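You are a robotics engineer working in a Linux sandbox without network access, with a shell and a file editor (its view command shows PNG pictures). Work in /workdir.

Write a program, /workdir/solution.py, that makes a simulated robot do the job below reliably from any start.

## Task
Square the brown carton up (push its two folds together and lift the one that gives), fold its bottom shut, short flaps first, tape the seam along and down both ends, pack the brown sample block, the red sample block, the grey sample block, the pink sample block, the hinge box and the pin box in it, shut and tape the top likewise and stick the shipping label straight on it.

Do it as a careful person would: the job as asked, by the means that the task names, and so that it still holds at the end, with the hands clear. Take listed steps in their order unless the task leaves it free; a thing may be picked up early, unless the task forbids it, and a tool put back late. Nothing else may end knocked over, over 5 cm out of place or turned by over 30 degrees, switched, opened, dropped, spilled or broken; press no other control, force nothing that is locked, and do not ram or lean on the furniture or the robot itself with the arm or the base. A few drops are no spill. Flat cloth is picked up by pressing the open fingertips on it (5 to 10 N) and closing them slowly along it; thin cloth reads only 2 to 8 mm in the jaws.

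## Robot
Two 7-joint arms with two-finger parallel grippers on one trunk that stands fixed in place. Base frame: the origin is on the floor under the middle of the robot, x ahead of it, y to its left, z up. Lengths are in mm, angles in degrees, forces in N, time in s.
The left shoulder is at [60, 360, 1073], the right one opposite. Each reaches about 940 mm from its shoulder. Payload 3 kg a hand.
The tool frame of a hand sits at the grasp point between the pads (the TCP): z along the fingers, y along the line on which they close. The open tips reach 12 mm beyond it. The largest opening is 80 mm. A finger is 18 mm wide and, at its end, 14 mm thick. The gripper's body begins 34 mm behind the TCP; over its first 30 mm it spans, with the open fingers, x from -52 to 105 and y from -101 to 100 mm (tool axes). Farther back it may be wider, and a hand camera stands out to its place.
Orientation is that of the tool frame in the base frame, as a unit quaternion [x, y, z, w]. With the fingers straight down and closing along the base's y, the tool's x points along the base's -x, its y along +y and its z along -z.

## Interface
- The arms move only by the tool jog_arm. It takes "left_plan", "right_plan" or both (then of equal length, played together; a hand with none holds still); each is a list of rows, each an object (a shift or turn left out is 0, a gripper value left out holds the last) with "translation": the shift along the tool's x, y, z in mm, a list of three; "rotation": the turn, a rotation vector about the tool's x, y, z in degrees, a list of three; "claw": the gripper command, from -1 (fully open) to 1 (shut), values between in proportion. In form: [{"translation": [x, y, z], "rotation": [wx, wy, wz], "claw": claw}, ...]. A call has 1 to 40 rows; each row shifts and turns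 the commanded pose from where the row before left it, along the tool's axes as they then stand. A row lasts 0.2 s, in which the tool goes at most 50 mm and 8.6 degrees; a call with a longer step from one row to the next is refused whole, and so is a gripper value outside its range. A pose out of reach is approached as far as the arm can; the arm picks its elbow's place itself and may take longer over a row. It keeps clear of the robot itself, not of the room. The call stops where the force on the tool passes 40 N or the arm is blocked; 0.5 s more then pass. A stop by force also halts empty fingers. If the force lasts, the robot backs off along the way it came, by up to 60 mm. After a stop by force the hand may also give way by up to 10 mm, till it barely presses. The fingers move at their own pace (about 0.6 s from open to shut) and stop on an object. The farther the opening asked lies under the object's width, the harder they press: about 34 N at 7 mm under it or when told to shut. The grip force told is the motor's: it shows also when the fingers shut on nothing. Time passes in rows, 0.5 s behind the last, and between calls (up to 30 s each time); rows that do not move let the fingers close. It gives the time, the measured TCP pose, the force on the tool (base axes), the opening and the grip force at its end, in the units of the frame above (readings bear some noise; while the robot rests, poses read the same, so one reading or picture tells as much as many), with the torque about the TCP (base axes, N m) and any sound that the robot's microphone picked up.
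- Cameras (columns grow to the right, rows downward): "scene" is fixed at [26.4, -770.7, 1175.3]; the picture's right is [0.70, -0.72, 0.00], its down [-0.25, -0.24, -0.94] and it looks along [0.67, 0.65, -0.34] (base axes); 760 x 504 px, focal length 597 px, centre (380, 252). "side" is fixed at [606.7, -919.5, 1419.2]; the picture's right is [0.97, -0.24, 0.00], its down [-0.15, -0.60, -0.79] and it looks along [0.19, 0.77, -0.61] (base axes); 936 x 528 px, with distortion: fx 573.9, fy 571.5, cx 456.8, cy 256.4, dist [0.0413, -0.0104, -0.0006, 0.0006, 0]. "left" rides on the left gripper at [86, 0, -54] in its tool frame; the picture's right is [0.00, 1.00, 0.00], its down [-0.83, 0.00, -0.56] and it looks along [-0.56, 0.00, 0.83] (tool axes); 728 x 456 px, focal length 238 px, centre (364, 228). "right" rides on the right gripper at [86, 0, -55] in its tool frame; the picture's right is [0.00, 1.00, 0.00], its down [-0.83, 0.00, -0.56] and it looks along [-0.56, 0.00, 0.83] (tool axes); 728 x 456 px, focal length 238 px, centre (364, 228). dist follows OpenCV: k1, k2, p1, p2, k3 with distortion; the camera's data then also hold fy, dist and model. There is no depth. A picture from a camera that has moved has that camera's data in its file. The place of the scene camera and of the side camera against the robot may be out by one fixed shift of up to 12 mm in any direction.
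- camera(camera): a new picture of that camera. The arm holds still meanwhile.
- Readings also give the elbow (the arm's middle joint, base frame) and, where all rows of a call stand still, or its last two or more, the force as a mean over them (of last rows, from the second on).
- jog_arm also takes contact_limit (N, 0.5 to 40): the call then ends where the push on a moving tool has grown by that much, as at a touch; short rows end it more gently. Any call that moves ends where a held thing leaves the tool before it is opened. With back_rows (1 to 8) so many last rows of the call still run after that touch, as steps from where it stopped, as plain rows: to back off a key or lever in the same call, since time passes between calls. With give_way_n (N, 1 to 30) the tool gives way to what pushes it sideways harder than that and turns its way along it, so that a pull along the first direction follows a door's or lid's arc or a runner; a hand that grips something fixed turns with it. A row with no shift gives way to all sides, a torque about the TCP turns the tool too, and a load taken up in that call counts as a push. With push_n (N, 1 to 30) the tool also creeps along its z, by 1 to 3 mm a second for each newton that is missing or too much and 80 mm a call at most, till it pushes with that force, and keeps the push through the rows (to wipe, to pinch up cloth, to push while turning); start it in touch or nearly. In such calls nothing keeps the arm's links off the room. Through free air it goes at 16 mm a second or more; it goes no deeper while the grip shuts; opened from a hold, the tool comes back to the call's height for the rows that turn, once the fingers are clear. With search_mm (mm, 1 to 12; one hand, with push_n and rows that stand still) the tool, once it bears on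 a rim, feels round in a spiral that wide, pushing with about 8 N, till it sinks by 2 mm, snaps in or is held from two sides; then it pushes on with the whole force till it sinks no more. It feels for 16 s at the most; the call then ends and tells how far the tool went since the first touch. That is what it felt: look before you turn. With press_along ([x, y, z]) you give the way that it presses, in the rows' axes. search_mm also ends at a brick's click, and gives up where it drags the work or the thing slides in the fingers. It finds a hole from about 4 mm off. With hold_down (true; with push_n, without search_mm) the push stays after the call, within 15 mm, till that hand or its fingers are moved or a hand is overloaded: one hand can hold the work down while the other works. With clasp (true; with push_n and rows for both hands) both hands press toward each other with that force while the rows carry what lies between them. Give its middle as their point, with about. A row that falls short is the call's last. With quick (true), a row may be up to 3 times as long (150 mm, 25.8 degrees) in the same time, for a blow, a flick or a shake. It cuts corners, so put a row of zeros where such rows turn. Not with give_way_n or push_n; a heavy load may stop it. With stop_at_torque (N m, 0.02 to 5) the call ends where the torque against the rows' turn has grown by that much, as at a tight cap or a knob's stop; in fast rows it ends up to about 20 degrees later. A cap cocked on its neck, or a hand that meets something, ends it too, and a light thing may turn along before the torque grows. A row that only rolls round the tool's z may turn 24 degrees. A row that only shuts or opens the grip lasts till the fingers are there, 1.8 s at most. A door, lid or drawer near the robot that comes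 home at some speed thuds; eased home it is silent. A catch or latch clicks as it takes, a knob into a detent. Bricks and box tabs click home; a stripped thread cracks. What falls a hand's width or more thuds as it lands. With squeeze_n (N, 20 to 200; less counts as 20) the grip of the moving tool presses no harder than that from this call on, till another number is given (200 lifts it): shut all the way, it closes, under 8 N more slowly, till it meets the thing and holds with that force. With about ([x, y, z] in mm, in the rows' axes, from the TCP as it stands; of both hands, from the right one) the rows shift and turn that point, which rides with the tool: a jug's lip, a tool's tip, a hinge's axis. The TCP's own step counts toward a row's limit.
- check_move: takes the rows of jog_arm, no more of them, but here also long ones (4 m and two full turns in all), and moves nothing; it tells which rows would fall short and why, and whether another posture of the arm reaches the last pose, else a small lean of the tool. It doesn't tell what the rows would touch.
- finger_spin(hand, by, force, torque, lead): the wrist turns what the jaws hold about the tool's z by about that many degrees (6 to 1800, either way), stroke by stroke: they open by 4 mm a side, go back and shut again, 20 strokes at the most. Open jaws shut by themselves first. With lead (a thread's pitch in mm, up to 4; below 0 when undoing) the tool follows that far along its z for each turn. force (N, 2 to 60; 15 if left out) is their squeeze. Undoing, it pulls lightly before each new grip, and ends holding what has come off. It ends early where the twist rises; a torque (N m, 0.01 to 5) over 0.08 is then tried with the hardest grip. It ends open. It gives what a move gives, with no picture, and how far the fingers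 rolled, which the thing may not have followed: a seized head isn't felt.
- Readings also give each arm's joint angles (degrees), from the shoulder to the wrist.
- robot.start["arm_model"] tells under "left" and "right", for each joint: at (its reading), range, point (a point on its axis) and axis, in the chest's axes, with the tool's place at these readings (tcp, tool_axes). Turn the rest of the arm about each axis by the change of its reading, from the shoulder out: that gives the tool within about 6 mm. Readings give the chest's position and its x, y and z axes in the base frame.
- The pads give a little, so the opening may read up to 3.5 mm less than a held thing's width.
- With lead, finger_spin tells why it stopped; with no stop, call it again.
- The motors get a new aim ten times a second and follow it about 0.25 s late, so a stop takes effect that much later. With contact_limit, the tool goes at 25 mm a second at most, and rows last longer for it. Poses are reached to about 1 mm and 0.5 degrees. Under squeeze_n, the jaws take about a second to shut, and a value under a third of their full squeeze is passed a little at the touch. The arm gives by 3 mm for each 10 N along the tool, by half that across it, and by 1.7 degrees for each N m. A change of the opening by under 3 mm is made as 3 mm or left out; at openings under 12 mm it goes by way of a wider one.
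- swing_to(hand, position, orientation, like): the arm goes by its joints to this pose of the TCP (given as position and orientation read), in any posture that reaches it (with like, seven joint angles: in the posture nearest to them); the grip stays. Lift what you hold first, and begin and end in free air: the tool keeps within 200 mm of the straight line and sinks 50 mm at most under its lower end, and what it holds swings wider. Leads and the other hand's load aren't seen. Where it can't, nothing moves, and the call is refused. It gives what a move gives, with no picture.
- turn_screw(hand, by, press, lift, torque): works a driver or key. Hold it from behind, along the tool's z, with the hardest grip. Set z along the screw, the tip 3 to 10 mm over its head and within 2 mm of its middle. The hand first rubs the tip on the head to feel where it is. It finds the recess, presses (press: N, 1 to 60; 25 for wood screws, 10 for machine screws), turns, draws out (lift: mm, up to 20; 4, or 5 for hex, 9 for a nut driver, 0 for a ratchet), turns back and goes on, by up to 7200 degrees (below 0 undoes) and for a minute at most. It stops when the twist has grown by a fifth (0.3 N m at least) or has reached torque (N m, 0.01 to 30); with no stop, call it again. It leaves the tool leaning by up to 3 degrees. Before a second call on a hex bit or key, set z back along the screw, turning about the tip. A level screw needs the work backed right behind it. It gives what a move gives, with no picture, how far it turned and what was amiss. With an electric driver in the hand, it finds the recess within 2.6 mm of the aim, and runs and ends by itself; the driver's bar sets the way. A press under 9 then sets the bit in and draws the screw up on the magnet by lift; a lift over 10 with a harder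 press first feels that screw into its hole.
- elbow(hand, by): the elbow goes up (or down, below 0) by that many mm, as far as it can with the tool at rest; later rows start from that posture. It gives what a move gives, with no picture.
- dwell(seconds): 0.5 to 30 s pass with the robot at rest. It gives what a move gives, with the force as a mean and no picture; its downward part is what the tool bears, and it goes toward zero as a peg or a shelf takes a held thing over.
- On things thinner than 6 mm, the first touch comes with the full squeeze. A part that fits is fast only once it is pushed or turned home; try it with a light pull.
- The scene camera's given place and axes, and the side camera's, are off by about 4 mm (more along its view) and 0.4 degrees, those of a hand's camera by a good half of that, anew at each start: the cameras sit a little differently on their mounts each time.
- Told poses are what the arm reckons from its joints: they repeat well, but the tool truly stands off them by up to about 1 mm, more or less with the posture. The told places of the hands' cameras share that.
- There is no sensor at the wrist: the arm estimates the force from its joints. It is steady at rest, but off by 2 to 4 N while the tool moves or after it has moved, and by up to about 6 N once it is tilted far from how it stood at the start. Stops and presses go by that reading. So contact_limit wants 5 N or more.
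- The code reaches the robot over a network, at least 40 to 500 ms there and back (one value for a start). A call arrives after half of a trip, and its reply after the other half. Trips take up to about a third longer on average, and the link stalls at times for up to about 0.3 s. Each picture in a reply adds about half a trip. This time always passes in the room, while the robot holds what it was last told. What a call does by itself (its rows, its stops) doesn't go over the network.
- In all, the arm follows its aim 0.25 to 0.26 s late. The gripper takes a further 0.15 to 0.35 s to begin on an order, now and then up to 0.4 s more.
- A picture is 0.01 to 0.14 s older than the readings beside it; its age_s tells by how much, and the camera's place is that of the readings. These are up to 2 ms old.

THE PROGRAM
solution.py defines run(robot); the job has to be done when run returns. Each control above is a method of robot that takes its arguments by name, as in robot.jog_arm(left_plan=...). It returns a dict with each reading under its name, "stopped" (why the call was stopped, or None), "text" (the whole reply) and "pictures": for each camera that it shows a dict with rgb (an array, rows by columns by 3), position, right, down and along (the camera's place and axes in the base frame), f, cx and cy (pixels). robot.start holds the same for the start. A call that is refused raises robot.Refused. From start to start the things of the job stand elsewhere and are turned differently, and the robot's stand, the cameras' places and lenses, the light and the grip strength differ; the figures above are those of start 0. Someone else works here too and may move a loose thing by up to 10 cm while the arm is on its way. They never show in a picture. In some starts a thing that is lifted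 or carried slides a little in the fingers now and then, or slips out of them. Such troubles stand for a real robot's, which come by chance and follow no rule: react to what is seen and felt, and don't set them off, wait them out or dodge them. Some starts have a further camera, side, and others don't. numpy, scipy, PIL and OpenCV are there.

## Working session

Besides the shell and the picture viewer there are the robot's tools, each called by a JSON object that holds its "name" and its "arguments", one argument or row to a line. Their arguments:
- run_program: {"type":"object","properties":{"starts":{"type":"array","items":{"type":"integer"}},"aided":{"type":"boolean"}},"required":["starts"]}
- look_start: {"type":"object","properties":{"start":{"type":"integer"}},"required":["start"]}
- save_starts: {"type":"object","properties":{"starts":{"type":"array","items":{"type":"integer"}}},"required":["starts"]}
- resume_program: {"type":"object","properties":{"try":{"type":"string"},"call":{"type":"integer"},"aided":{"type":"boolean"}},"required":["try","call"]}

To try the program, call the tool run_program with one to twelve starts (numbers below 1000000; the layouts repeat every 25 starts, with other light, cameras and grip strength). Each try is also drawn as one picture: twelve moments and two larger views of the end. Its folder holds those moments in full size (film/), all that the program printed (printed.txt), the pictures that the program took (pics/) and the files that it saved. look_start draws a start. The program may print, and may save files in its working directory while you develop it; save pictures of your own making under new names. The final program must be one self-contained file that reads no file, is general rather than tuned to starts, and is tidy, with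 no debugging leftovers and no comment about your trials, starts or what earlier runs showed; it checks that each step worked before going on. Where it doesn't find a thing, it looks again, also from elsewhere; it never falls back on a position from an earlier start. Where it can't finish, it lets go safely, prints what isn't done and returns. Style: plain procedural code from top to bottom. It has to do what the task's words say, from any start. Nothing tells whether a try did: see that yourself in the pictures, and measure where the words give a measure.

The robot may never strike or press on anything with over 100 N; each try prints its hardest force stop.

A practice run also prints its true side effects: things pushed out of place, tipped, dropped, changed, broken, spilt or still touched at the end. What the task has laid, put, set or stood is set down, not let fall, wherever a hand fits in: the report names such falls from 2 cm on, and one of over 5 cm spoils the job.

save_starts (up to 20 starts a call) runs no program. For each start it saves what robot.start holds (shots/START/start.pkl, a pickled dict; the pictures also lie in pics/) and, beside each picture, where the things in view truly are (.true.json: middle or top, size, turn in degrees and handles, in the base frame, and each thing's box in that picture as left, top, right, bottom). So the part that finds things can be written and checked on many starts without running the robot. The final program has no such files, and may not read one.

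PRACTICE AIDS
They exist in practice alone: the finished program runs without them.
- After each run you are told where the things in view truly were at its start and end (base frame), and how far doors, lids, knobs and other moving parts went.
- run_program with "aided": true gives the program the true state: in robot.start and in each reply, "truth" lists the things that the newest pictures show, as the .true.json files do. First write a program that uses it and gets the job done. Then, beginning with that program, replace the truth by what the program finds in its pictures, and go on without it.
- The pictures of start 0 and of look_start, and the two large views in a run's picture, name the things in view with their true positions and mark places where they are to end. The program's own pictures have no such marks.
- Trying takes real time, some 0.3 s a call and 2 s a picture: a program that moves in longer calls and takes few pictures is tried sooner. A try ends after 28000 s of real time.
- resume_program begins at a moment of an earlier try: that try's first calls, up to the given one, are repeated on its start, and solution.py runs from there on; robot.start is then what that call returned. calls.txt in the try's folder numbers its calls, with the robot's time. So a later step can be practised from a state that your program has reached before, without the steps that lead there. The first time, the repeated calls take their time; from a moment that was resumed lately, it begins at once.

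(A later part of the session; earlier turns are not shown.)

```bash
cd /workdir && cat src/c_see.py src/d_survey.py
```

```text
# ---------------------------------------------------------------- seeing

AXES = ("right", "down", "along")
MOUNT = {"position": vec(85.6, 0, -54), "right": Y, "down": vec(-0.827, 0, -0.562), "along": vec(-0.562, 0, 0.827)}


def project(pic, points):
    rays = np.asarray(points, float) - pic["position"]
    depth = np.maximum(rays @ pic["along"], 5.0)
    column = pic["cx"] + pic["f"] * (rays @ pic["right"]) / depth
    row = pic["cy"] + pic["f"] * (rays @ pic["down"]) / depth
    return np.stack([column, row], -1) - 0.5


def silhouette(pic, parts, window=None, zoom=1.0):
    """The picture of some convex parts, as a mask over a window (left, top, width, height)."""
    left, top, width, height = window or (0, 0) + pic["rgb"].shape[1::-1]
    mask = np.zeros((round(height * zoom), round(width * zoom)), np.uint8)
    for part in parts:
        corners = (np.clip(project(pic, part), -2000, 3000) - (left, top) + 0.5) * zoom - 0.5
        cv2.fillConvexPoly(mask, cv2.convexHull(np.round(corners * 16).astype(np.int32)), 255, cv2.LINE_8, 4)
    return mask


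def from_above(pic, image, z, area, step):
    """The image laid onto the level plane z; rows run along x and columns along y."""
    xs, ys = np.meshgrid(np.arange(area[0], area[1], step), np.arange(area[2], area[3], step), indexing="ij")
    pixels = project(pic, np.stack([xs, ys, np.full(xs.shape, z)], -1)).astype(np.float32)
    return cv2.remap(image, pixels[..., 0], pixels[..., 1], cv2.INTER_LINEAR)


def prepare(pic, hand, opening):
    """Adds to a hand's picture which pixels are free of the hand, and its colours against the table's."""
    pic = dict(pic, **{key: np.array(pic[key], float) for key in MOUNT})
    turn = np.column_stack([pic[key] for key in AXES]) @ np.array([MOUNT[key] for key in AXES])
    pic["position"] += turn @ state.get((hand, "mount error"), np.zeros(3))
    parts = [cuboid((-32, -101, -45), (32, 101, -32))]
    for s in (1, -1):
        parts.append(cuboid((-11, s * (opening / 2 - 3), -14), (11, s * (opening / 2 + 17), 14)))
        parts.append(cuboid((-12, s * (opening / 2 - 3), -36), (12, s * (opening / 2 + 30), -10)))
    pic["free"] = (silhouette(dict(pic, **MOUNT), parts) == 0).astype(np.float32)
    logs = np.log(cv2.GaussianBlur(pic["rgb"].astype(np.float32), (0, 0), 0.6) + 4)
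    if (hand, "grey") not in state:
        area = (TABLE_FRONT + 10, 880, -800, 300)
        samples = from_above(pic, logs, TABLE, area, 4)[from_above(pic, pic["free"], TABLE, area, 4) > 0.99]
        state[hand, "grey"] = np.median(samples[np.ptp(samples, axis=1) < 0.35], axis=0)
    logs = logs - state[hand, "grey"]
    pic["red"], pic["blue"], pic["light"] = logs[..., 0] - logs[..., 1], logs[..., 2] - logs[..., 1], logs.mean(-1)
    return pic


def mount_error(pics):
    """How far a camera sits off its mount, from where the black pads of the open fingers show in its pictures."""
    def pads(shift):
        return [cuboid((-8.2, s * 39.9, -3.7), (8.2, s * 49.0, 11.1)) - shift for s in (1, -1)]

    light = np.max([pic["light"] for pic in pics], axis=0)
    pic = dict(pics[0], free=np.ones_like(light), **MOUNT)
    black = np.percentile(light[silhouette(pic, pads(0)) > 0], 40)
    shift, quality = fit(pads, (0, 0, 0), (5, 5, 5), [(pic, ramp(light, black + 0.5, black + 0.2))], (8, 4, 2))
    return shift if quality > 0.6 else np.zeros(3)


def ramp(values, zero, one):
    return np.clip((values - zero) / (one - zero), 0, 1).astype(np.float32)


def colour_mask(pic, colour):
    """How much each pixel looks like that colour, from 0 to 1."""
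    red, blue, light = pic["red"], pic["blue"], pic["light"]
    if colour == "brown":
        return ramp(red - blue, 0.2, 0.42) * ramp(blue, -0.08, -0.18) * ramp(red, -0.05, 0.05) * ramp(red + blue, 0.45, 0.25)
    if colour == "red":
        return ramp(red, 0.25, 0.5) * ramp(red + blue, 0.2, 0.4)
    if colour == "pink":
        return ramp(red + blue, 0.03, 0.12) * ramp(red, 0.55, 0.4) * ramp(red, 0.03, 0.1) * ramp(blue, -0.25, -0.15)
    if colour == "blue":
        return ramp(blue - red, 0.25, 0.5) * ramp(blue, 0.0, 0.15)
    if colour == "green":
        return ramp(-red - blue, 0.2, 0.45)
    small = cv2.resize(light, None, fx=0.25, fy=0.25, interpolation=cv2.INTER_AREA)
    around = cv2.medianBlur(np.uint8(np.clip(128 + 50 * small, 0, 255)), 55)
    lighter = light - cv2.resize((around.astype(np.float32) - 128) / 50, light.shape[::-1])
    neutral = ramp(np.hypot(red, blue), 0.2, 0.1)
    return neutral * (ramp(lighter, 0.08, 0.3) if colour == "grey" else ramp(lighter, 0.5, 0.8))


def fit(shape, guess, spread, views, blurs=(8, 4, 2, 1)):
    """Bends the parameters of shape till its silhouette covers the masks of views, [(picture, mask), ...].

    Gives the parameters, and the share of the outline that the masks bear out.
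    """
    guess, spread = np.array(guess, float), np.array(spread, float)
    values = guess.copy()
    for blur in blurs:
        zoom, frames = min(1.0, 2.0 / blur), []
        for pic, mask in views:
            corners = project(pic, np.vstack(shape(values)))
            low = np.clip(corners.min(0) - 5 * blur - 10, 0, np.subtract(mask.shape[::-1], 32)).astype(int)
            size = (np.clip(corners.max(0) + 5 * blur + 10, low + 32, mask.shape[::-1]).astype(int) - low) // 16 * 16
            crop = np.s_[low[1]:low[1] + size[1], low[0]:low[0] + size[0]]
            seen, free = (cv2.resize(image[crop], None, fx=zoom, fy=zoom, interpolation=cv2.INTER_AREA)
                          for image in (mask, pic["free"]))
            frames.append((pic, (*low, *size), seen, free))

        def misses(trial):
            parts, out = shape(trial), []
            for pic, window, seen, free in frames:
                drawn = cv2.resize(silhouette(pic, parts, window, 3 * zoom), seen.shape[::-1], interpolation=cv2.INTER_AREA)
                out.append(cv2.GaussianBlur((drawn / np.float32(255) - seen) * free, (0, 0), blur * zoom).ravel())
            return np.concatenate(out)

        size = 0.05 * blur
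        for _ in range(8):
            slopes = np.array([misses(values + d) - misses(values - d) for d in np.diag(spread * size)]) / (2 * size)
            weight = 0.5 * np.eye(len(values))
            change = np.linalg.solve(slopes @ slopes.T + weight, weight @ ((guess - values) / spread) - slopes @ misses(values))
            values += change * spread
            if np.abs(change).max() < 0.01 * blur:
                break
    good = total = 0
    for pic, mask in views:
        drawn = cv2.blur(silhouette(pic, shape(values)), (7, 7))
        for band, wanted in (((drawn > 190) & (drawn < 255), mask > 0.5), ((drawn > 0) & (drawn < 65), mask < 0.5)):
            good += (band * wanted * pic["free"]).sum()
            total += (band * pic["free"]).sum()
    return values, 2 * good / max(total, 60) - 1


def search(layers, area, step, yaws):
    """Where a pattern of rectangles fits best: (score, x, y, yaw).

    layers pairs each picture from above with its rectangles (weight, x0, x1, y0, y1).
    """
    reach = max(np.hypot(np.abs(box[1:3]).max(), np.abs(box[3:]).max()) for _, boxes in layers for box in boxes)
    half = int(reach / step) + 1
    xs, ys = np.mgrid[-half:half + 1, -half:half + 1] * step
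    best = (-9.0, 0, 0, 0)
    for yaw in yaws:
        u, v = xs * cos(yaw) + ys * sin(yaw), ys * cos(yaw) - xs * sin(yaw)
        score = 0
        for image, boxes in layers:
            kernel = np.zeros(u.shape, np.float32)
            for weight, x0, x1, y0, y1 in boxes:
                inside = ramp(np.minimum(u - x0, x1 - u), -step / 2, step / 2) * ramp(np.minimum(v - y0, y1 - v), -step / 2, step / 2)
                kernel += weight * inside / inside.sum()
            score = score + cv2.filter2D(image, -1, kernel, borderType=cv2.BORDER_CONSTANT)
        i, j = np.unravel_index(score.argmax(), score.shape)
        best = max(best, (float(score[i, j]), area[0] + i * step, area[2] + j * step, yaw))
    return best


# ---------------------------------------------------------------- the things of the job

BLOCK, SMALL_BOX = (70, 48, 22), (72, 45, 32)
ITEMS = {"brown sample block": ("brown", BLOCK), "red sample block": ("red", BLOCK),
         "grey sample block": ("grey", BLOCK), "pink sample block": ("pink", BLOCK),
         "hinge box": ("blue", SMALL_BOX), "pin box": ("green", SMALL_BOX)}
ITEM_AREA = (510, 980, -260, 500)


def flat_shape(values):
    """The flat carton by the middle of its outline; its folds run along its x."""
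    return placed([cuboid((-50.5, -204.5, 9), (50.5, 204.5, 11)), cuboid((-135.5, -201, 9), (135.5, 201, 11))], *values)


def see_flat_carton(pic):
    mask = colour_mask(pic, "brown")
    area = (470, 1000, -800, 150)
    top = from_above(pic, (2 * mask - 1) * pic["free"], TABLE + 12, area, 6)
    _, *guess = search([(top, [(2, -136, 136, -205, 205), (-1, -156, 156, -225, 225)])], area, 6, range(-45, 46, 5))
    return fit(flat_shape, guess, (10, 10, 3), [(pic, mask)], (4, 2, 1))


def item_bounds(name):
    length, width, height = ITEMS[name][1]
    return (-length / 2, -width / 2, 0), (length / 2, width / 2, height)


def outline(x0, x1, y0, y1):
    """Rectangles for search that tell how much lighter it is just inside this outline than just outside."""
    bands = ((2, x0, x1, y0, y1), (-1, x0 + 2, x1 - 2, y0 + 2, y1 - 2), (-1, x0 - 2, x1 + 2, y0 - 2, y1 + 2))
    band = 4 * (x1 - x0 + y1 - y0)
    return [(weight * (u1 - u0) * (v1 - v0) / band, u0, u1, v0, v1) for weight, u0, u1, v0, v1 in bands]


def see_item(pic, name, area):
    """Finds an item by its colour and its white sticker; the grey one hardly differs from the table but at its edges."""
    colour, (length, width, height) = ITEMS[name]
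    a, b = length / 2, width / 2
    pic = dict(pic, free=pic["free"] * (silhouette(pic, feeder_shape(state["label"])) == 0))
    mask = colour_mask(pic, colour)
    body, bright = (from_above(pic, image * pic["free"], TABLE + height, area, 3) for image in (mask, ramp(pic["light"], 0, 2)))
    around = (-3, -a - 16, a + 16, -b - 16, b + 16)
    if height == BLOCK[2]:
        layers = [(body, [(1, -a, a, -4, b), (1, -a, -9, -b, b), (1, -a, a, -b, b), around]),
                  (bright, [(1, -8, 30, -18, -5), (-0.5, -a, a, 0, b), (-0.5, -a, -12, -b, b)])]
    else:
        layers = [(body, [(1.5, -a, a, 6, b), (1.5, -a, a, -b, -14), around]),
                  (bright, [(1, -a, a, -12, 4), (-0.5, -a, a, 6, b), (-0.5, -a, a, -b, -14)])]
    score, x, y, yaw = search(layers, area, 3, range(0, 360, 15))
    if colour == "grey":
        near = (x - 60, x + 60, y - 60, y + 60)
        layers = [(from_above(pic, pic["light"], TABLE + height, near, 1), outline(-34, 34, -23, 23) + outline(-11, 29, -19.5, -3.5))]
        contrast, *values = search(layers, near, 1, yaw + np.add.outer((0, 180), np.arange(-15, 16, 1.5)).ravel())
        return vec(*values), 1.6 * contrast if score > 0.8 else 0
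    top = silhouette(pic, placed([cuboid((-a - 3, -b + 1, height), (a + 3, b - 3, height))], x, y, yaw)) / np.float32(255)
    sticker = top * ramp(np.hypot(pic["red"], pic["blue"]), 0.3, 0.2) * ramp(pic["light"], 0.1, 0.4)
    values, quality = fit(lambda values: placed([cuboid(*item_bounds(name))], *values), (x, y, yaw), (8, 8, 12),
                          [(pic, np.maximum(mask, sticker))], (2, 1))
    return values, quality if score > 1.0 else 0


def gun_shape(values):
    """The red parts of the tape gun, by the middle of its handle; x runs toward the roller."""
    return placed([cuboid((-59, -10, 15), (71, 12, 43)), disc((130, 27, 53), 36)], *values)


def see_gun(pic):
    mask = colour_mask(pic, "red")
    area = (500, 1000, -900, -380)
    top = from_above(pic, (2 * mask - 1) * pic["free"], TABLE + 45, area, 4)
    _, *guess = search([(top, [(1, -62, 62, -11, 11), (1, 100, 157, -2, 54), (-1, -80, 62, -35, 35)])], area, 4, range(-90, 91, 6))
    return fit(gun_shape, guess, (8, 8, 4), [(pic, mask)], (4, 2, 1))


def label_shape(values):
    return placed([cuboid((-57, -38, 75), (57, 38, 75))], *values)


def feeder_shape(values):
    """The feeder under the label at values, and the label's free end."""
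    return placed([cuboid((-35, -62, 0), (87, 62, 77)), cuboid((-60, -41, 70), (0, 41, 77))], *values)


def see_label(pic):
    mask = cv2.morphologyEx(colour_mask(pic, "white"), cv2.MORPH_CLOSE, np.ones((5, 5)))
    area = (700, 1050, -300, 300)
    top = from_above(pic, (2 * mask - 1) * pic["free"], TABLE + 75, area, 4)
    _, *guess = search([(top, [(2, -57, 57, -38, 38), (-2, -72, 72, -53, 53)])], area, 4, range(-60, 61, 6))
    inside = silhouette(pic, placed([cuboid((-50, -32, 75), (50, 32, 75))], *guess)) / np.float32(255)
    return fit(label_shape, guess, (8, 8, 6), [(pic, np.maximum(mask, inside))], (2, 1))


def see_table_end(pic):
    """The y at which the table ends on the left."""
    area = (TABLE_FRONT + 10, 900, 270, 560)
    top = from_above(pic, np.dstack([pic["light"], 3 * pic["blue"]]), TABLE, area, 2)
    edges = np.median(np.abs(top[:, 2:] - top[:, :-2]).sum(-1), axis=0)
    return area[2] + 2 * int(np.argmax(edges > 0.5 * edges.max()))


def carton_parts(shear, upper, lower):
    """The panels of the carton, stood on end about the middle of its walls, with its length along y.

    upper and lower are the angles of the near, far, left and right flaps: 0 in line with the wall, 90 shut.
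    """
    side, normal = vec(sin(shear), -cos(shear), 0), vec(cos(shear), sin(shear), 0)
    walls = ((-85 * side, Y, -X), (85 * side, Y, X), (120 * Y, side, normal), (-120 * Y, side, -normal))
    parts = []
    for i, (middle, along, out) in enumerate(walls):
        wall, flap, hinge = (121, 119, 51) if i < 2 else (86, 80, 47)
        parts.append(middle + cuboid((-wall, 0, -hinge), (wall, 3.5, hinge)) @ [along, out, Z])
        for end, angle in ((Z, upper[i]), (-Z, lower[i])):
            axes = [along, out * cos(angle) + end * sin(angle), end * cos(angle) - out * sin(angle)]
            parts.append(middle + hinge * end + cuboid((-flap, 0, 0), (flap, 3.5, 85)) @ axes)
    return parts


OPEN, SHUT = (0, 0, 0, 0), (90, 90, 90, 90)


def carton_pose(values, lying, lower):
    """The middle of the carton's walls, and its axes; a lying carton has its upper end toward the robot."""
    x, y, yaw, shear = values[:4]
    if lying:
        return vec(x, y, TABLE + 3.5 + 85 * sin(shear)), rot(Z, yaw) @ rot(Y, -90)
    return vec(x, y, TABLE + (52.5 if lower == SHUT else 137)), rot(Z, yaw)


def see_carton(pics, guess, upper, lower, lying=False):
    """Fits the opened carton: x, y, yaw, shear and the angles of its upper flaps."""
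    def shape(values):
        middle, turn = carton_pose(values, lying, lower)
        return [part @ turn.T + middle for part in carton_parts(values[3], values[4:], lower)]

    views = [(pic, colour_mask(pic, "brown")) for pic in pics]
    rough, _ = fit(lambda values: shape([*values, guess[3], *upper]), guess[:3], (20, 20, 8), views, (32, 16, 8))
    return fit(shape, [*rough, guess[3], *upper], (10, 10, 4, 6, 6, 6, 6, 6), views)


# ---------------------------------------------------------------- looking over the table

def survey():
    """Finds how the cameras sit on their mounts, and where everything lies."""
    pics = {hand: [] for hand in HANDS}
    for left, right in (((646, 130, 1060, 0, 0), (620, -400, 1100, 0, 0)),
                        ((690, 190, 1030, 15, 15), (690, -560, 1050, 15, -15)),
                        ((670, 40, 1030, 8, -15), (690, -340, 1060, 18, 5))):
        travel(*((vec(x, y, z), rot(Z, yaw) @ rot(Y, pitch) @ DOWN, 80) for x, y, z, pitch, yaw in (left, right)))
        for hand in HANDS:
            pics[hand].append(note(state["robot"].camera(camera=hand))["pictures"][hand])
    for hand in HANDS:
        state[hand, "mount error"] = mount_error([prepare(pic, hand, 80) for pic in pics[hand]])
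        pics[hand] = [prepare(pic, hand, 80) for pic in pics[hand]]
    state["label"] = best_of(see_label, pics["left"], "the label")
    state["table end"] = np.median([see_table_end(pic) for pic in pics["left"]])
    state["gun"] = best_of(see_gun, pics["right"], "the tape gun")
    state["carton"] = best_of(see_flat_carton, pics["right"][::-1], "the carton")
    state["items"] = {name: best_of(lambda pic: see_item(pic, name, ITEM_AREA), pics["left"], "the " + name) for name in ITEMS}


def best_of(see, pics, what):
    """What see finds in the picture that shows it best."""
    best, best_quality = None, 0.5
    for pic in pics:
        values, quality = see(pic)
        if quality > best_quality:
            best, best_quality = values, quality
        if best_quality > 0.9:
            break
    if best is None:
        raise Trouble(what + " was not found")
    return best


def find_carton(guess, upper, lower, lying=False):
    """Looks at the opened carton from both sides, and notes where it is and in what shape."""
    guesses = [vec(*guess[:4])]
    for lift, reach in ((0, 0), (70, -60), (30, 60)):
        middle, turn = carton_pose(guess, lying, lower)
        target = middle + (0 if lying else 25) * Z
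        height = middle[2] + (300 if lying else 290) + lift
        travel(*(facing(vec(600 + reach, middle[1] + 330 * SIDE[hand], height), target) for hand in HANDS))
        pics = [look(hand) for hand in HANDS]
        for start in guesses:
            values, quality = see_carton(pics, start, upper, lower, lying)
            if quality > 0.55:
                state["carton"], state["shape"] = values, (upper, lower, lying)
                return values
        guesses = [vec(*values[:2], guess[2] + yaw, guess[3]) for yaw in (0, 30, -30)]
    raise Trouble("the carton was not found")


def carton_is_at(place):
    values = state["carton"]
    return np.linalg.norm(values[:2] - place[:2]) < 20 and abs(values[2] - place[2]) < 7
```

```bash
cd /workdir && cat src/e_gun.py src/f_items.py
```

```text
# ---------------------------------------------------------------- the tape gun

GUN_PARK = vec(630, -760, 0)
GUN_GRIP = vec(62, 0, 31)


def gun_grip(values):
    """The grip on the gun that lies at values: from above, on the handle, close to the roll."""
    turn = rot(Z, values[2])
    return vec(*values[:2], TABLE) + turn @ GUN_GRIP, turn @ DOWN


def handle_in_hand():
    """How deep the gun's handle lies between the fingers and how it is tilted there, as the hand's camera sees it."""
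    pic = look("right")
    position, turn = measured("right")
    handle = cuboid((-50, -11, 15), (62, 11, 43)) - GUN_GRIP

    def shape(values):
        return [handle @ (turn @ DOWN @ rot(Y, values[1])).T + position + values[0] * turn[:, 2]]

    return fit(shape, (0, 0), (10, 10), [(pic, colour_mask(pic, "red"))], (16, 8, 4))[0]


def gun_sits_well():
    return 17 < opening("right") < 24 and np.abs(handle_in_hand() - state["handle"]).max() < 3


def take_gun():
    for attempt in range(8):
        above = shifted(gun_grip(state["gun"]), vec(-30, 0, 150), 50)
        travel(right=above if attempt % 4 < 3 else (vec(660, -560, 1050), rot(Y, 15) @ DOWN, 50))
        values, quality = see_gun(look("right"))
        if quality < 0.5:
            continue
        moved = np.linalg.norm(values[:2] - state["gun"][:2]) > 25
        state["gun"] = values
        if moved or attempt % 4 == 3:
            continue
        hold = gun_grip(values)
        move(right=[shifted(hold, 70 * Z), shifted(hold, 35 * Z)])
        if not move(right=hold, contact_limit=15):
            grip("right", 0, squeeze_n=200)
            state["handle"], state["right", "load"] = handle_in_hand(), values
            state.setdefault("gun's place", values)
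            move(right=shifted(hold, 45 * Z), speed=40)
            if gun_sits_well():
                return
            put_gun(values)
        rise("right", TABLE + 150)
    raise Trouble("the tape gun could not be picked up")


def put_gun(values):
    """Lays the gun down by feel, as it may have slid in the fingers."""
    hold = gun_grip(values)
    if opening("right") > 10:
        travel(right=shifted(hold, 45 * Z))
        move(right=hold, contact_limit=10, speed=20)
        state["gun"] = values
    grip("right", 50)
    state["right", "load"] = None
    rise("right", TABLE + 150)


def lay_gun(values):
    """Puts the gun down and sees to it that it lies at values."""
    for _ in range(3):
        put_gun(values)
        seen, quality = see_gun(look("right"))
        if quality > 0.5 and np.linalg.norm(seen[:2] - values[:2]) < 25 and abs(seen[2] - values[2]) < 12:
            return
        take_gun()
    raise Trouble("the tape gun could not be laid in its place")


def park_gun():
    """Lays the gun out of the carton's way."""
    if state["gun"][1] > GUN_PARK[1] + 30:
        take_gun()
        lay_gun(GUN_PARK)


# ---------------------------------------------------------------- handling the items

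PACKING_PLACE = vec(608, -175, 0)
FLAT_BOUNDS, OPEN_BOUNDS = ((-136, -205, 0), (136, 205, 12)), ((-92, -127, 0), (92, 127, 192))
OFF_MIDDLE = 15.5
OVER_FLAPS = 990


def lattice(low, high):
    grid = np.meshgrid(*(np.linspace(a, b, int(abs(b - a) / 14) + 2) for a, b in zip(low, high)))
    return np.stack(grid, -1).reshape(-1, 3)


def hand_points(position, turn, width):
    """Points all over a hand in that pose."""
    boxes = [((-32, -101, -104), (32, 101, -34)), ((-52, -22, -94), (-32, 22, -34)), ((67, -18, -73), (105, 18, -35)),
             ((-46, -46, -260), (46, 46, -104))]
    for s in (1, -1):
        boxes += [((-9, s * width / 2, -12), (9, s * (width / 2 + 14), 12)), ((-10, s * (width / 2 + 3), -34), (10, s * (width / 2 + 26), -12))]
    return np.vstack([lattice(*box) for box in boxes]) @ turn.T + position


def item_points(name, place):
    return placed([lattice(*item_bounds(name))], *place)[0]


def obstacles(name, carton):
    """What stands round an item, each as (place, lower corner, upper corner)."""
    others = [(place, *item_bounds(other)) for other, place in state["items"].items() if other != name]
    return others + [(state["label"], (-35, -62, 0), (87, 62, 77)), (state["label"], (-60, -41, 70), (0, 41, 77)), carton]


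def clearance(points, boxes):
    gaps = []
    for place, low, high in boxes:
        local = (points - vec(*place[:2], TABLE)) @ rot(Z, place[2])
        gaps.append(np.linalg.norm(np.maximum(np.maximum(low - local, local - high), 0), axis=1).min())
    return min(gaps)


def hand_room(pose, boxes):
    """How far the left hand keeps off the boxes in that pose and above it; 0 if the arm can't take it."""
    points = hand_points(*pose)
    room = clearance(np.vstack([points, points + 40 * Z]), boxes)
    fits = room > 3.5 and points[:, 2].min() > TABLE + 4 and all(reachable("left", shifted(pose, lift * Z)) for lift in (0, 110))
    return room if fits else 0


def item_grip(name, place, turn):
    """The left hand's open grip on the item at place, turned against it by turn.

    Only the grips across its width, with turn 0 or 180, fit into the carton.
    """
    length, width, height = ITEMS[name][1]
    axes, lengthwise = rot(Z, place[2] + turn), bool(turn % 180)
    position = vec(*place[:2], TABLE + 12 + 0.5 * height) - (0 if lengthwise else OFF_MIDDLE) * axes[:, 0]
    return position, axes @ DOWN, 80 if lengthwise else width + 14


def best_grip(name, place, boxes, turns=(0, 180, 90, 270)):
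    """The turn of the grip that suits best, or None if none has room."""
    rooms = {turn: hand_room(item_grip(name, place, turn), boxes) for turn in turns}
    turn = max(turns, key=lambda turn: rooms[turn] * (0.01 if turn % 180 else 1))
    return turn if rooms[turn] else None


def on_table(points):
    return points[:, 0].min() > TABLE_FRONT + 10 and points[:, 1].max() < state["table end"] - 10


def free_place(name, turn, boxes, keep_off=None):
    """The nearest place out of the carton's way where the item can be put down and, if possible, be taken for packing."""
    here = state["items"][name][:2]
    spots = [vec(x, y) for x in range(580, 830, 15) for y in range(30, 420, 15)]
    spots = sorted((spot for spot in spots if np.linalg.norm(spot - here) > 10), key=lambda spot: np.linalg.norm(spot - here))
    if keep_off is not None:
        spots = [spot for spot in spots if np.linalg.norm(spot - keep_off) > max(140, np.linalg.norm(here - keep_off) + 40)]
    later = boxes[:-1] + [(PACKING_PLACE, *OPEN_BOUNDS)]
    for margin, room in ((32, 8), (24, 6), (12, 3), (8, -1)):
        for place in (vec(*spot, yaw) for spot in spots for yaw in (90, 0, 270, 180)):
            points = item_points(name, place)
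            if (on_table(points) and clearance(points, boxes) > margin and hand_room(item_grip(name, place, turn), boxes) > margin / 4
                    and max(hand_room(item_grip(name, place, turn), later) for turn in (0, 180)) > room):
                return place
    return None


def best_drag(name, boxes):
    """A pose of the fingertips on the item and a shift that brings it where it can be gripped, or None."""
    place = state["items"][name]
    points = item_points(name, place)
    touches = [(vec(*place[:2], TABLE + ITEMS[name][1][2] + 12 * cos(pitch) + 9 * abs(sin(pitch))), rot(Z, yaw) @ rot(Y, pitch) @ DOWN, 16)
               for pitch in (0, -14, 20, 36) for yaw in range(0, 360, 20)]
    touches = sorted(((min(hand_room(touch, boxes), 15) - 0.02 * k, k, touch) for k, touch in enumerate(touches)), reverse=True)
    least = min(5, clearance(points, boxes) - 1)
    for length in range(20, 170, 15):
        for shift in (length * vec(cos(heading), sin(heading), 0) for heading in range(0, 360, 15)):
            steps = np.linspace(0 * shift, shift, length // 15 + 2)
            if not on_table(points + shift) or clearance(np.vstack([points + step for step in steps]), boxes) <= max(least, 0):
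                continue
            if max(hand_room(item_grip(name, place + shift, turn), boxes) for turn in (0, 180, 90, 270)) > 8:
                for room, _, touch in touches[:8]:
                    if room > 0 and all(hand_room(shifted(touch, step, touch[2]), boxes) for step in steps[1:]):
                        return touch, shift
    return None


def find_items(names):
    """Looks over the table again for these items."""
    missing = list(names)
    for x, y, pitch, yaw in ((670, 110, 8, 0), (690, 220, 15, 15), (670, 20, 8, -15), (600, 120, 0, 0)):
        rise("left", OVER_FLAPS)
        travel(left=(vec(x, y, 1030), rot(Z, yaw) @ rot(Y, pitch) @ DOWN, 80))
        pic = look("left")
        for name in list(missing):
            place, quality = see_item(pic, name, ITEM_AREA)
            if quality > 0.6:
                state["items"][name] = place
                missing.remove(name)
        if not missing:
            return
    raise Trouble(f"the {missing[0]} was not found")


def approach_item(name, pose, height):
    """Comes down over the item and looks. Tells whether it still lies there, and else finds all items anew."""
    place = state["items"][name]
    travel(left=shifted(pose, (height - pose[0][2]) * Z, 80))
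    move(left=shifted(pose, 90 * Z))
    settle("left")
    seen, quality = see_item(look("left"), name, (place[0] - 70, place[0] + 70, place[1] - 70, place[1] + 70))
    seen[2] = place[2] + wrap(seen[2] - place[2], 180)
    if quality > 0.5 and np.abs(seen - place).max() < 10:
        state["items"][name] = seen
        return True
    find_items(state["items"])
    return False


def holds_item(name, turn):
    return abs(opening("left") + 1 - ITEMS[name][1][0 if turn % 180 else 1]) < 4


def set_item_down(hold, height, lowest=TABLE):
    """Sets the held item down by feel, at about the pose hold but not under lowest, lets go and rises to height."""
    move(left=shifted(hold, max(16, lowest + 8 - hold[0][2]) * Z), speed=120)
    settle("left")
    move(left=shifted(hold, max(-5, lowest - hold[0][2]) * Z), contact_limit=6, speed=20)
    grip("left", hold[2])
    state["left", "load"] = None
    move(left=shifted(aim("left"), 30 * Z), speed=80)
    rise("left", height)


def bring_item(name, turn, goal, height):
    """Picks the item up and brings it over the pose goal, at height. Tells whether it is then in the hand."""
    if not approach_item(name, item_grip(name, state["items"][name], turn), height):
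        return False
    hold = item_grip(name, state["items"][name], turn)
    move(left=[shifted(hold, 60 * Z, hold[2]), shifted(hold, 28 * Z)], speed=120)
    if not move(left=hold, contact_limit=7):
        grip("left", 0, squeeze_n=20)
        state["left", "load"] = hold
        move(left=shifted(hold, 15 * Z), speed=40)
        if not holds_item(name, turn):
            set_item_down(hold, height)
        rise("left", height)
        if holds_item(name, turn) and state["left", "load"]:
            travel(left=shifted(goal, (height - goal[0][2]) * Z))
            settle("left")
            if holds_item(name, turn):
                return True
    state["left", "load"] = None
    find_items(state["items"])
    return False


def carry_item(name, turn, place, height):
    goal = item_grip(name, place, turn)
    if bring_item(name, turn, goal, height):
        set_item_down(goal, height)
        state["items"][name] = place


def drag_item(name, touch, shift, height):
    if approach_item(name, touch, height):
        touch = (vec(*state["items"][name][:2], touch[0][2]), *touch[1:])
        move(left=[shifted(touch, 50 * Z, touch[2]), shifted(touch, 10 * Z)], speed=100)
        move(left=shifted(touch, -6 * Z), contact_limit=6, speed=20)
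        move(left=[shifted(aim("left"), -1.5 * Z), shifted(aim("left"), shift - 1.5 * Z)], speed=50)
        rise("left", height)
        state["items"][name] = state["items"][name] + shift


def make_room(name, carton, height):
    """Takes one step toward a good place for the item: carries it there, drags it free, or moves a neighbour off."""
    here = state["items"][name][:2]
    for other in sorted(state["items"], key=lambda other: np.linalg.norm(state["items"][other][:2] - here)):
        boxes = obstacles(other, carton)
        turn = best_grip(other, state["items"][other], boxes)
        place = None if turn is None else free_place(other, turn, boxes, None if other == name else here)
        if place is not None:
            return carry_item(other, turn, place, height)
        drag = turn is None and best_drag(other, boxes)
        if drag:
            return drag_item(other, *drag, height)
    raise Trouble(f"there is no room to get at the {name}")


def clear_carton_area():
    """Moves the items that lie where the carton is to be worked on."""
    for _ in range(16):
        in_the_way = [name for name, place in state["items"].items() if item_points(name, place)[:, 1].min() < -22]
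        if not in_the_way:
            return
        make_room(min(in_the_way, key=lambda name: state["items"][name][0]), (state["carton"], *FLAT_BOUNDS), 880)
    raise Trouble("the table could not be cleared for the carton")
```

```bash
cd /workdir && cat src/g_square.py src/h_flaps.py src/i_tape.py src/j_turn.py src/k_pack.py
```

```text
# ---------------------------------------------------------------- squaring the carton up

SQUARING_PLACE = vec(675, -300, 0)
TAPING_PLACE = vec(685, -270, 50)
SIDEWAYS = tool(-Z, Y)


def find_flat_carton():
    for lift in (0, 60, 120):
        travel(right=(vec(state["carton"][0] - 30, state["carton"][1] - 20, 1040 + lift), rot(Y, 18) @ DOWN, 80))
        values, quality = see_flat_carton(look("right"))
        if quality > 0.5:
            state["carton"] = values
            return values
    raise Trouble("the flat carton was not found")


def slide_flat_carton():
    """Slides the flat carton under the fingertips to where both hands can get at its folds."""
    for _ in range(5):
        x, y, yaw = find_flat_carton()
        way = vec(*(SQUARING_PLACE[:2] - (x, y)), 0)
        if np.linalg.norm(way) < 15:
            return
        touch = (vec(x, y, TABLE + 30) + 30 * unit(way), rot(Z, yaw) @ DOWN, 60)
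        travel(right=shifted(touch, 30 * Z, 60))
        move(right=shifted(touch, -16 * Z), contact_limit=8)
        move(right=[shifted(aim("right"), -3.5 * Z), shifted(aim("right"), way - 3.5 * Z)], speed=80)
        rise("right", TABLE + 100)
    raise Trouble("the flat carton could not be slid into place")


def fold_poses(angle, squeeze, place=SQUARING_PLACE):
    """The hands at the two folds, with the short walls raised by angle and the fingers squeeze mm inside the folds.

    The left hand leans away from the rising wall, and the carton slides to the right to make room for that.
    """
    tilt = np.clip(0.8 * (angle - 25), 0, 20)
    lean = rot(X, -tilt) @ SIDEWAYS
    height = 14.5 + 0.2 * tilt
    slide = np.clip(2 * (angle - 15), 0, 130)
    room = 9
    if angle > 17:
        corners = vec((-52, 0, -34), (-52, 0, -94)) @ lean.T + (height - 3.5) * Z
        room = max(room, *((3.5 - corners[:, 2] * cos(angle)) / sin(angle) - corners[:, 1]))
    left = vec(-20, 205 + room - squeeze - slide, height)
    right = vec(-20, -44 - 170 * cos(angle) - 3 * sin(angle) + squeeze - slide, 11 + 170 * sin(angle))
    origin, turn = vec(*place[:2], TABLE), rot(Z, place[2])
    return {"left": (origin + turn @ left, turn @ lean, 20), "right": (origin + turn @ right, turn @ SIDEWAYS, 20)}


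def open_carton():
    """Pushes the folds together and lifts the one that gives, on past square, so that the carton stays open."""
    for _ in range(3):
        slide_flat_carton()
        wide = fold_poses(2, -10, state["carton"])
        travel(*(shifted(wide[hand], 110 * Z, 20) for hand in HANDS))
        move_both([{hand: shifted(wide[hand], 30 * Z) for hand in HANDS}])
        move_both([wide], speed=60)
        move_both([fold_poses(2, 2, state["carton"]), fold_poses(2, 2)], speed=30, turn=10)
        for angle, squeeze in ((2, 15), (8, 15), (14, 10), (20, 7), (30, 5), (45, 3)):
            move_both([fold_poses(angle, squeeze)], speed=20)
        move_both([fold_poses(angle, 2.5) for angle in (*np.linspace(45, 114, 9), *range(105, 44, -10))], speed=50)
        move(shifted(aim("left"), 10 * Y), shifted(aim("right"), -15 * Y), speed=30)
        move(shifted(aim("left"), vec(0, 30, 200)), shifted(aim("right"), vec(0, -20, 120)))
        values = find_carton((SQUARING_PLACE[0], SQUARING_PLACE[1] - 104, 0, 46), OPEN, OPEN, lying=True)
        if values[3] > 30:
            return
    raise Trouble("the carton did not open")


def stand_carton():
    """Takes the lying carton by its upper flap and stands it on end, bottom up."""
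    values = state["carton"]
    middle, axes = carton_pose(values, True, OPEN)
    turn = rot(Z, values[2])
    edge = middle + axes @ vec(85 * sin(values[3]) + 1.75, 0, 135)
    pivot = middle + axes @ vec(-85 * sin(values[3]) - 3.5, 0, -137)

    def pitched(angle):
        return rot(Y, angle) @ rot(Z, 25) @ tool(X, Y)

    def hooked(angle, width):
        return pivot + turn @ rot(Y, angle) @ turn.T @ (edge + turn @ (6 * X) - pivot), turn @ pitched(15), width

    travel(left=REST["left"])
    move(right=glide("right", (edge + turn @ vec(-60, -25, 130), turn @ pitched(45), 36), like=(-30, 7, 15, -150, 110, 130, -5)))
    move(right=(edge + turn @ vec(-50, -20, 35), turn @ pitched(25)), speed=120)
    move(right=[(edge + turn @ vec(-25, -10, 6), turn @ pitched(15)), hooked(0, 36)], speed=60)
    move(right=[hooked(3, 20), hooked(8, 10), hooked(14, 0)], speed=50)
    grip("right", 0)
    move(right=[(vec(edge[0] + 50, edge[1] + 20, 1040), pitched(40)), (vec(660, -300, 1075), pitched(70)),
                (vec(715, -240, 1040), pitched(90))], speed=100, turn=25)
    move(right=(vec(715, -240, 1008), pitched(90)), speed=50)
    grip("right", 30)
    rise("right", 1100)
    find_carton((645, -245, 0, 55), OPEN, OPEN)


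def flap_pinch(place, shear, z, width):
    """Both hands from above on the short flaps of the carton that stands at place, its short walls turned to shear."""
    turn = rot(Z, place[2] + shear - 90) @ DOWN
    return {hand: (vec(*place[:2], z) + rot(Z, place[2]) @ (121.7 * SIDE[hand] * Y), turn, width) for hand in HANDS}


def carry_by_flaps(goal, lower, bends=()):
    """Takes the carton by its short flaps, bends its walls to the angles bends, and sets it down at goal."""
    values = state["carton"]
    start, shears = values[:3], (values[3], *bends)
    z = carton_pose(values, False, lower)[0][2] + 123
    travel(*flap_pinch(start, shears[0], z + 75, 50).values())
    move_both([flap_pinch(start, shears[0], z, 50)], speed=80)
    move_both([flap_pinch(start, shears[0], z, 0)], squeeze_n=200)
    move_both([flap_pinch(start, shear, z + 5, 0) for shear in shears], turn=25)
    move_both([flap_pinch(place, shears[-1], z + 5, 0) for place in np.linspace(start, goal, 7)[1:]], speed=100, turn=20)
    move_both([flap_pinch(goal, shears[-1], z, 0)])
    move_both([flap_pinch(goal, shears[-1], z, 60)])
    move_both([flap_pinch(goal, shears[-1], z + 75, 60)])
    if abs(find_carton((*goal, 90), OPEN, lower)[3] - 90) > 7:
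        raise Trouble("the carton does not stay square")
    if not carton_is_at(goal):
        raise Trouble("the carton slipped while it was carried")


def square_carton():
    """Bends the walls well past square, so that they spring back to square."""
    carry_by_flaps(TAPING_PLACE, OPEN, (135, 94))


# ---------------------------------------------------------------- folding the flaps

def set_rim(values, lower):
    """Notes the frame of the rim that is being worked on: origin in its middle, y along the seam, z up."""
    middle, turn = carton_pose(values, False, lower)
    state["rim"] = middle + 52 * Z, turn


def at_rim(position, turn, *width):
    origin, axes = state["rim"]
    return (origin + axes @ position, axes @ turn, *width)


def short_flap_poses(y, z, lean):
    return {hand: at_rim(vec(-33, SIDE[hand] * y, z), rot(X, -SIDE[hand] * lean) @ DOWN, 80) for hand in HANDS}


def fold_short_flaps(lower):
    """Each hand's inner finger bends a short flap down against the wall, so that it springs back to level."""
    set_rim(state["carton"], lower)
    travel(*short_flap_poses(190, 125, 0).values())
    move_both([short_flap_poses(190, 75, 0)], speed=100)
    move_both([short_flap_poses(*step) for step in ((135, 72, 0), (128, 50, 6), (128, 18, 12), (128, -5, 12), (131, -24, 5),
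                                                    (145, -24, 0), (159, -24, 0), (159, -24, 0))], speed=40)
    move_both([short_flap_poses(*step) for step in ((135, -24, 3), (128, -5, 10), (128, 30, 10), (135, 110, 0))], speed=80)
    if min(find_carton(state["carton"], (0, 0, 90, 90), lower)[6:]) < 75:
        raise Trouble("a short flap stands up again")


def long_flap_poses(far, near, gap=0):
    """The shut fingertips gap mm off the outsides of the long flaps, when these are folded by the angles far and near."""
    poses = {}
    for hand, angle, turn in (("left", far, rot(X, -30) @ rot(Y, 30) @ rot(Z, 180) @ DOWN), ("right", near, rot(Y, -28) @ DOWN)):
        s = SIDE[hand]
        along, normal = vec(-s * sin(angle), 0, cos(angle)), vec(s * cos(angle), 0, sin(angle))
        nearest = (cuboid((-9, -14, 12), (9, 14, 12)) @ turn.T @ normal).min()
        poses[hand] = at_rim(vec(85 * s, 60, 0) + 62 * along + (2 + gap - nearest) * normal, turn, 0)
    return poses


def fold_long_flaps(lower):
    """Creases the long flaps one after the other, so that one hand can press them shut."""
    set_rim(state["carton"], lower)
    start = long_flap_poses(0, 0, 25)
    travel(*(shifted(start[hand], 90 * Z, 0) for hand in HANDS))
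    move_both([start, long_flap_poses(0, 0, 6)], speed=100)
    move_both([long_flap_poses(*angles) for angles in ((0, 0), (10, 10), (20, 20), (35, 35), (50, 50), (65, 45), (78, 40), (88, 35),
                                                       (70, 45), (50, 55), (45, 70), (42, 80), (42, 88))], speed=45)
    end = long_flap_poses(35, 35, 30)
    move_both([long_flap_poses(42, 65), long_flap_poses(42, 42), end, {hand: shifted(end[hand], 60 * Z) for hand in HANDS}], speed=80)
    if min(find_carton(state["carton"], (42, 42, 90, 90), lower)[4:6]) < 25:
        raise Trouble("a long flap stands up again")


def hold_pose(angle, above=0):
    """The left hand with a fingertip on either long flap, near the far end of the seam."""
    return at_rim(vec(0, 95, 72 * cos(angle) + 17 + above), rot(X, -30) @ rot(Z, -90) @ DOWN, 2 * min(40, 85 - 72 * sin(angle)))


def hold_flaps_shut(lower):
    """Presses both long flaps shut with the left hand, which stays there."""
    set_rim(state["carton"], lower)
    travel(left=hold_pose(33, 40))
    move(left=[hold_pose(angle) for angle in (33, 38, 45, 55)], speed=50)
    for _ in range(3):
        move(left=[hold_pose(angle) for angle in (65, 75, 85, 90)], speed=50)
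        move(left=hold_pose(90, -12), speed=25)
        if measured("left")[0][2] - state["rim"][0][2] < 17:
            break
    else:
        raise Trouble("the long flaps would not shut")
    travel(right=facing(at_rim(vec(-190, -190, 230), DOWN)[0], state["rim"][0]))
    values, quality = see_carton([look(hand) for hand in HANDS], state["carton"], SHUT, lower)
    if quality < 0.5:
        raise Trouble("the shut carton was not found")
    state["carton"] = values
    set_rim(values, lower)


# ---------------------------------------------------------------- taping

TAPING_POSTURE = (-10, 45, -10, -75, 105, 108, 140)
END, TOP = 136.5, 13.0
GUN_LENGTH = 175.0


def gun_pose(y, z, lean):
    """The right hand when the gun's roller is at y, z of the rim's frame and its handle trails by lean."""
    u, v = -sin(lean) * Y - cos(lean) * Z, sin(lean) * Z - cos(lean) * Y
    return at_rim(vec(-2, y, z) - state["gun length"] * u + 27 * v, np.column_stack([u, v, np.cross(u, v)]) @ DOWN)


def steady_pose(above, aside=0, back=0):
    """The left hand's shut fingers on the far flap, beside the gun's way."""
    return at_rim(vec(65 + aside, 60 + back, 18 + above), rot(Z, -70) @ rot(X, -42) @ rot(Z, -115) @ DOWN, 0)


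def roll(*steps, speed=30):
    """Leads the roller through steps (y, z, lean) and gives what was heard meanwhile."""
    state["heard"] = ""
    move(right=[gun_pose(*step) for step in steps], speed=speed, turn=18)
    return state["heard"]


def bring_gun():
    """Fetches the gun, and feels with its roller for the carton's top, which tells how far it stands out of the hand."""
    state["gun length"] = GUN_LENGTH
    take_gun()
    move(right=shifted(aim("right"), 100 * Z))
    move(right=glide("right", gun_pose(-175, 60, -30), like=TAPING_POSTURE), speed=150, turn=30)
    touch = shifted(gun_pose(-95, TOP, -2), -45 * state["rim"][1][:, 0])
    move(right=shifted(touch, 30 * Z), speed=100, turn=25)
    if not gun_sits_well() or not move(right=shifted(touch, -12 * Z), contact_limit=6, speed=15):
        raise Trouble("the gun has shifted in the fingers")
    state["gun length"] += aim("right")[0][2] - touch[0][2]
    if abs(state["gun length"] - GUN_LENGTH) > 15:
        raise Trouble("the gun has slid in the fingers")
    move(shifted(aim("left"), (hold_pose(90, -11)[0][2] - aim("left")[0][2]) * Z), shifted(aim("right"), 20 * Z), speed=30)


def roll_tape():
    """Rolls the tape up one end wall, along the seam and down the other end wall, and cuts it there.

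    The roller goes round the corners in the air, because it would jam on them.
    """
    roll((-150, 35, -25), (-155, 0, -38), (-147, -62, -38), speed=70)
    settle("right")
    for wall in END - vec(5, 10):
        if "rip" in roll((-147, -62, -38), (-wall, -62, -38), (-wall, -2, -38)):
            break
        roll((-147, -2, -38))
    else:
        raise Trouble("the tape did not catch on the end wall")
    roll((-END, 8, -36), (-131, 18, -22), (-118, 20, -2))
    settle("right")
    if "rip" not in roll((-118, TOP - 1.5, -2), (-15, TOP - 1.5, -2), speed=40):
        raise Trouble("the tape did not catch on the seam")
    move(left=[hold_pose(90, 30), shifted(hold_pose(90, 50), state["rim"][1] @ (90 * X), 0), steady_pose(30, 30), steady_pose(8)], speed=80)
    settle("left")
    move(left=steady_pose(-10), speed=30)
    roll((121, TOP - 1.5, -2), speed=40)
    roll((125, TOP + 3, 5), (135, TOP + 3, 35), (END + 7, 6, 56), (END + 7, -12, 56))
    settle("right")
    for wall in END + np.arange(1, -12, -2.5):
        if "rip" in roll((wall, -12, 56), speed=20):
            break
    if "rip" not in roll((wall - 1, -12, 56), (wall - 1, -57, 56)):
        raise Trouble("the tape did not catch on the second end wall")
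    for lean in (38, 34, 30, 26):
        if "snap" in roll((wall + 0.5, -57, lean), speed=20):
            break
    else:
        raise Trouble("the tape was not cut")
    roll((175, -55, 30), speed=50)


def tape_seam(lower):
    hold_flaps_shut(lower)
    bring_gun()
    roll_tape()
    move(left=[steady_pose(30, 30), steady_pose(170, 190, 200)], speed=120)
    move(right=[gun_pose(175, 60, 20), gun_pose(-60, 90, 0)], speed=120, turn=30)
    travel(right=shifted(gun_grip(GUN_PARK), 200 * Z))
    lay_gun(GUN_PARK if lower == OPEN else state["gun's place"])
    if min(find_carton(state["carton"], SHUT, lower)[4:6]) < 80:
        raise Trouble("the tape does not hold the flaps")


# ---------------------------------------------------------------- turning the carton over

TURNING_PLACE = vec(640, -240, 0)
LEVEL_POSTURES = ((-10, 45, -20, -100, -115, 125, 25), (-28, 40, 8, -110, 76, 92, -16))


def upright_clasp(place, shear, z, gap):
    """Both hands from above, the sides of their fingers gap mm off the end walls of the carton at place."""
    middle, turn = vec(*place[:2], z), rot(Z, place[2] + shear - 90)
    return {hand: (middle + rot(Z, place[2]) @ (SIDE[hand] * (132.5 + gap) * Y), turn @ tool(-Z, SIDE[hand] * Y), 60) for hand in HANDS}


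def carry_between_hands(goal, lower):
    """Takes the shut carton between both hands and sets it down at goal."""
    values = state["carton"]
    start, shear = values[:3], values[3]
    z = carton_pose(values, False, lower)[0][2] + 35
    travel(*upright_clasp(start, shear, z + 70, 12).values())
    move_both([upright_clasp(start, shear, z, 12)], speed=80)
    settle(*HANDS)
    move_both([upright_clasp(start, shear, z, -2.5), upright_clasp(start, shear, z + 6, -2.5)], speed=25)
    move_both([upright_clasp(place, shear, z + 6, -2.5) for place in np.linspace(start, goal, 8)[1:]], speed=100, turn=25)
    move_both([upright_clasp(goal, shear, z, -2.5), upright_clasp(goal, shear, z, 20)], speed=30)
    move_both([upright_clasp(goal, shear, z + 70, 40)])


def level_clasp(middle, roll, gap):
    """Both hands nearly level, their fingertips gap mm off the end walls, rolled toward the robot."""
    return {hand: (middle + SIDE[hand] * (137.4 + gap) * Y, rot(Y, -roll) @ tool(vec(0, -SIDE[hand] * sin(75), -cos(75)), Z), 44)
            for hand in HANDS}


def tumble(point, angle, start, goal):
    """Gives the carton, tipped by angle so far, a quarter turn between the hands, which hold it at its point.

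    Its middle goes from start to goal, and its lowest edge stays close to the table.
    """
    corners = np.vstack(carton_parts(90, SHUT, OPEN)) - point

    def held(turned, lift, gap):
        turn = rot(Y, angle + turned)
        middle = start + (goal - start) * np.clip(turned / 30 - 2, 0, 1) + turn @ point
        return level_clasp(vec(*middle[:2], TABLE + lift - (corners @ turn.T)[:, 2].min()), 90 - turned, gap)

    travel(*held(0, 60, 30).values(), like=LEVEL_POSTURES)
    move_both([held(0, 0, 12)], speed=80)
    settle(*HANDS)
    move_both([held(0, 0, -3.5), held(0, 8, -3.5)], speed=25)
    move_both([held(turned, 8, -3.5) for turned in range(10, 91, 10)], speed=100, turn=25)
    move_both([held(90, 0, -3.5), held(90, 0, 10)], speed=25)
    move_both([held(90, 60, 30)])


def turn_carton_over():
    carry_between_hands(TURNING_PLACE, OPEN)
    tumble(vec(0, 0, 0), 0, TURNING_PLACE, TURNING_PLACE)
    tumble(vec(-33, 0, -27.5), 90, TURNING_PLACE, PACKING_PLACE)
    move(*(shifted(aim(hand), vec(0, 40 * SIDE[hand], 160)) for hand in HANDS))
    find_carton((*PACKING_PLACE, 90), OPEN, SHUT)


# ---------------------------------------------------------------- packing

WRIST_OVER_FLAPS = 777


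def packing_grip(name):
    """The grip on the item where it belongs: in two piles in the carton's middle, which leaves the short flaps room to swing down."""
    names, values = list(ITEMS), state["carton"]
    k = names.index(name)
    yaw = values[2] + 180 * (k % 2)
    hold = item_grip(name, (*values[:2] + 42 * vec(cos(yaw), sin(yaw)), yaw), 0)
    return shifted(hold, (4 + sum(ITEMS[under][1][2] for under in names[k % 2:k:2])) * Z, hold[2])


def bring_for_packing(name):
    carton = (state["carton"], *OPEN_BOUNDS)
    for _ in range(12):
        turn = best_grip(name, state["items"][name], obstacles(name, carton), (0, 180))
        if turn is None:
            make_room(name, carton, OVER_FLAPS)
        elif bring_item(name, turn, packing_grip(name), OVER_FLAPS):
            return
    raise Trouble(f"the {name} could not be picked up")


def pack_items():
    """The left hand packs, while the right hand's camera watches that the carton stays where it is."""
    if not carton_is_at(PACKING_PLACE):
        carry_by_flaps(PACKING_PLACE, SHUT)
    values = state["carton"]
    travel(right=facing(vec(600, values[1] - 420, 1120), vec(*values[:2], 850)))
    find_items(state["items"])
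    before = see_carton([look("right")], values, OPEN, SHUT)[0]
    for name in list(state["items"]):
        bring_for_packing(name)
        if np.abs(see_carton([look("right")], before, OPEN, SHUT)[0] - before)[:3].max() > 5:
            raise Trouble("the carton has been moved")
        set_item_down(packing_grip(name), OVER_FLAPS, WRIST_OVER_FLAPS)
        del state["items"][name]
    find_carton(values, OPEN, SHUT)
```

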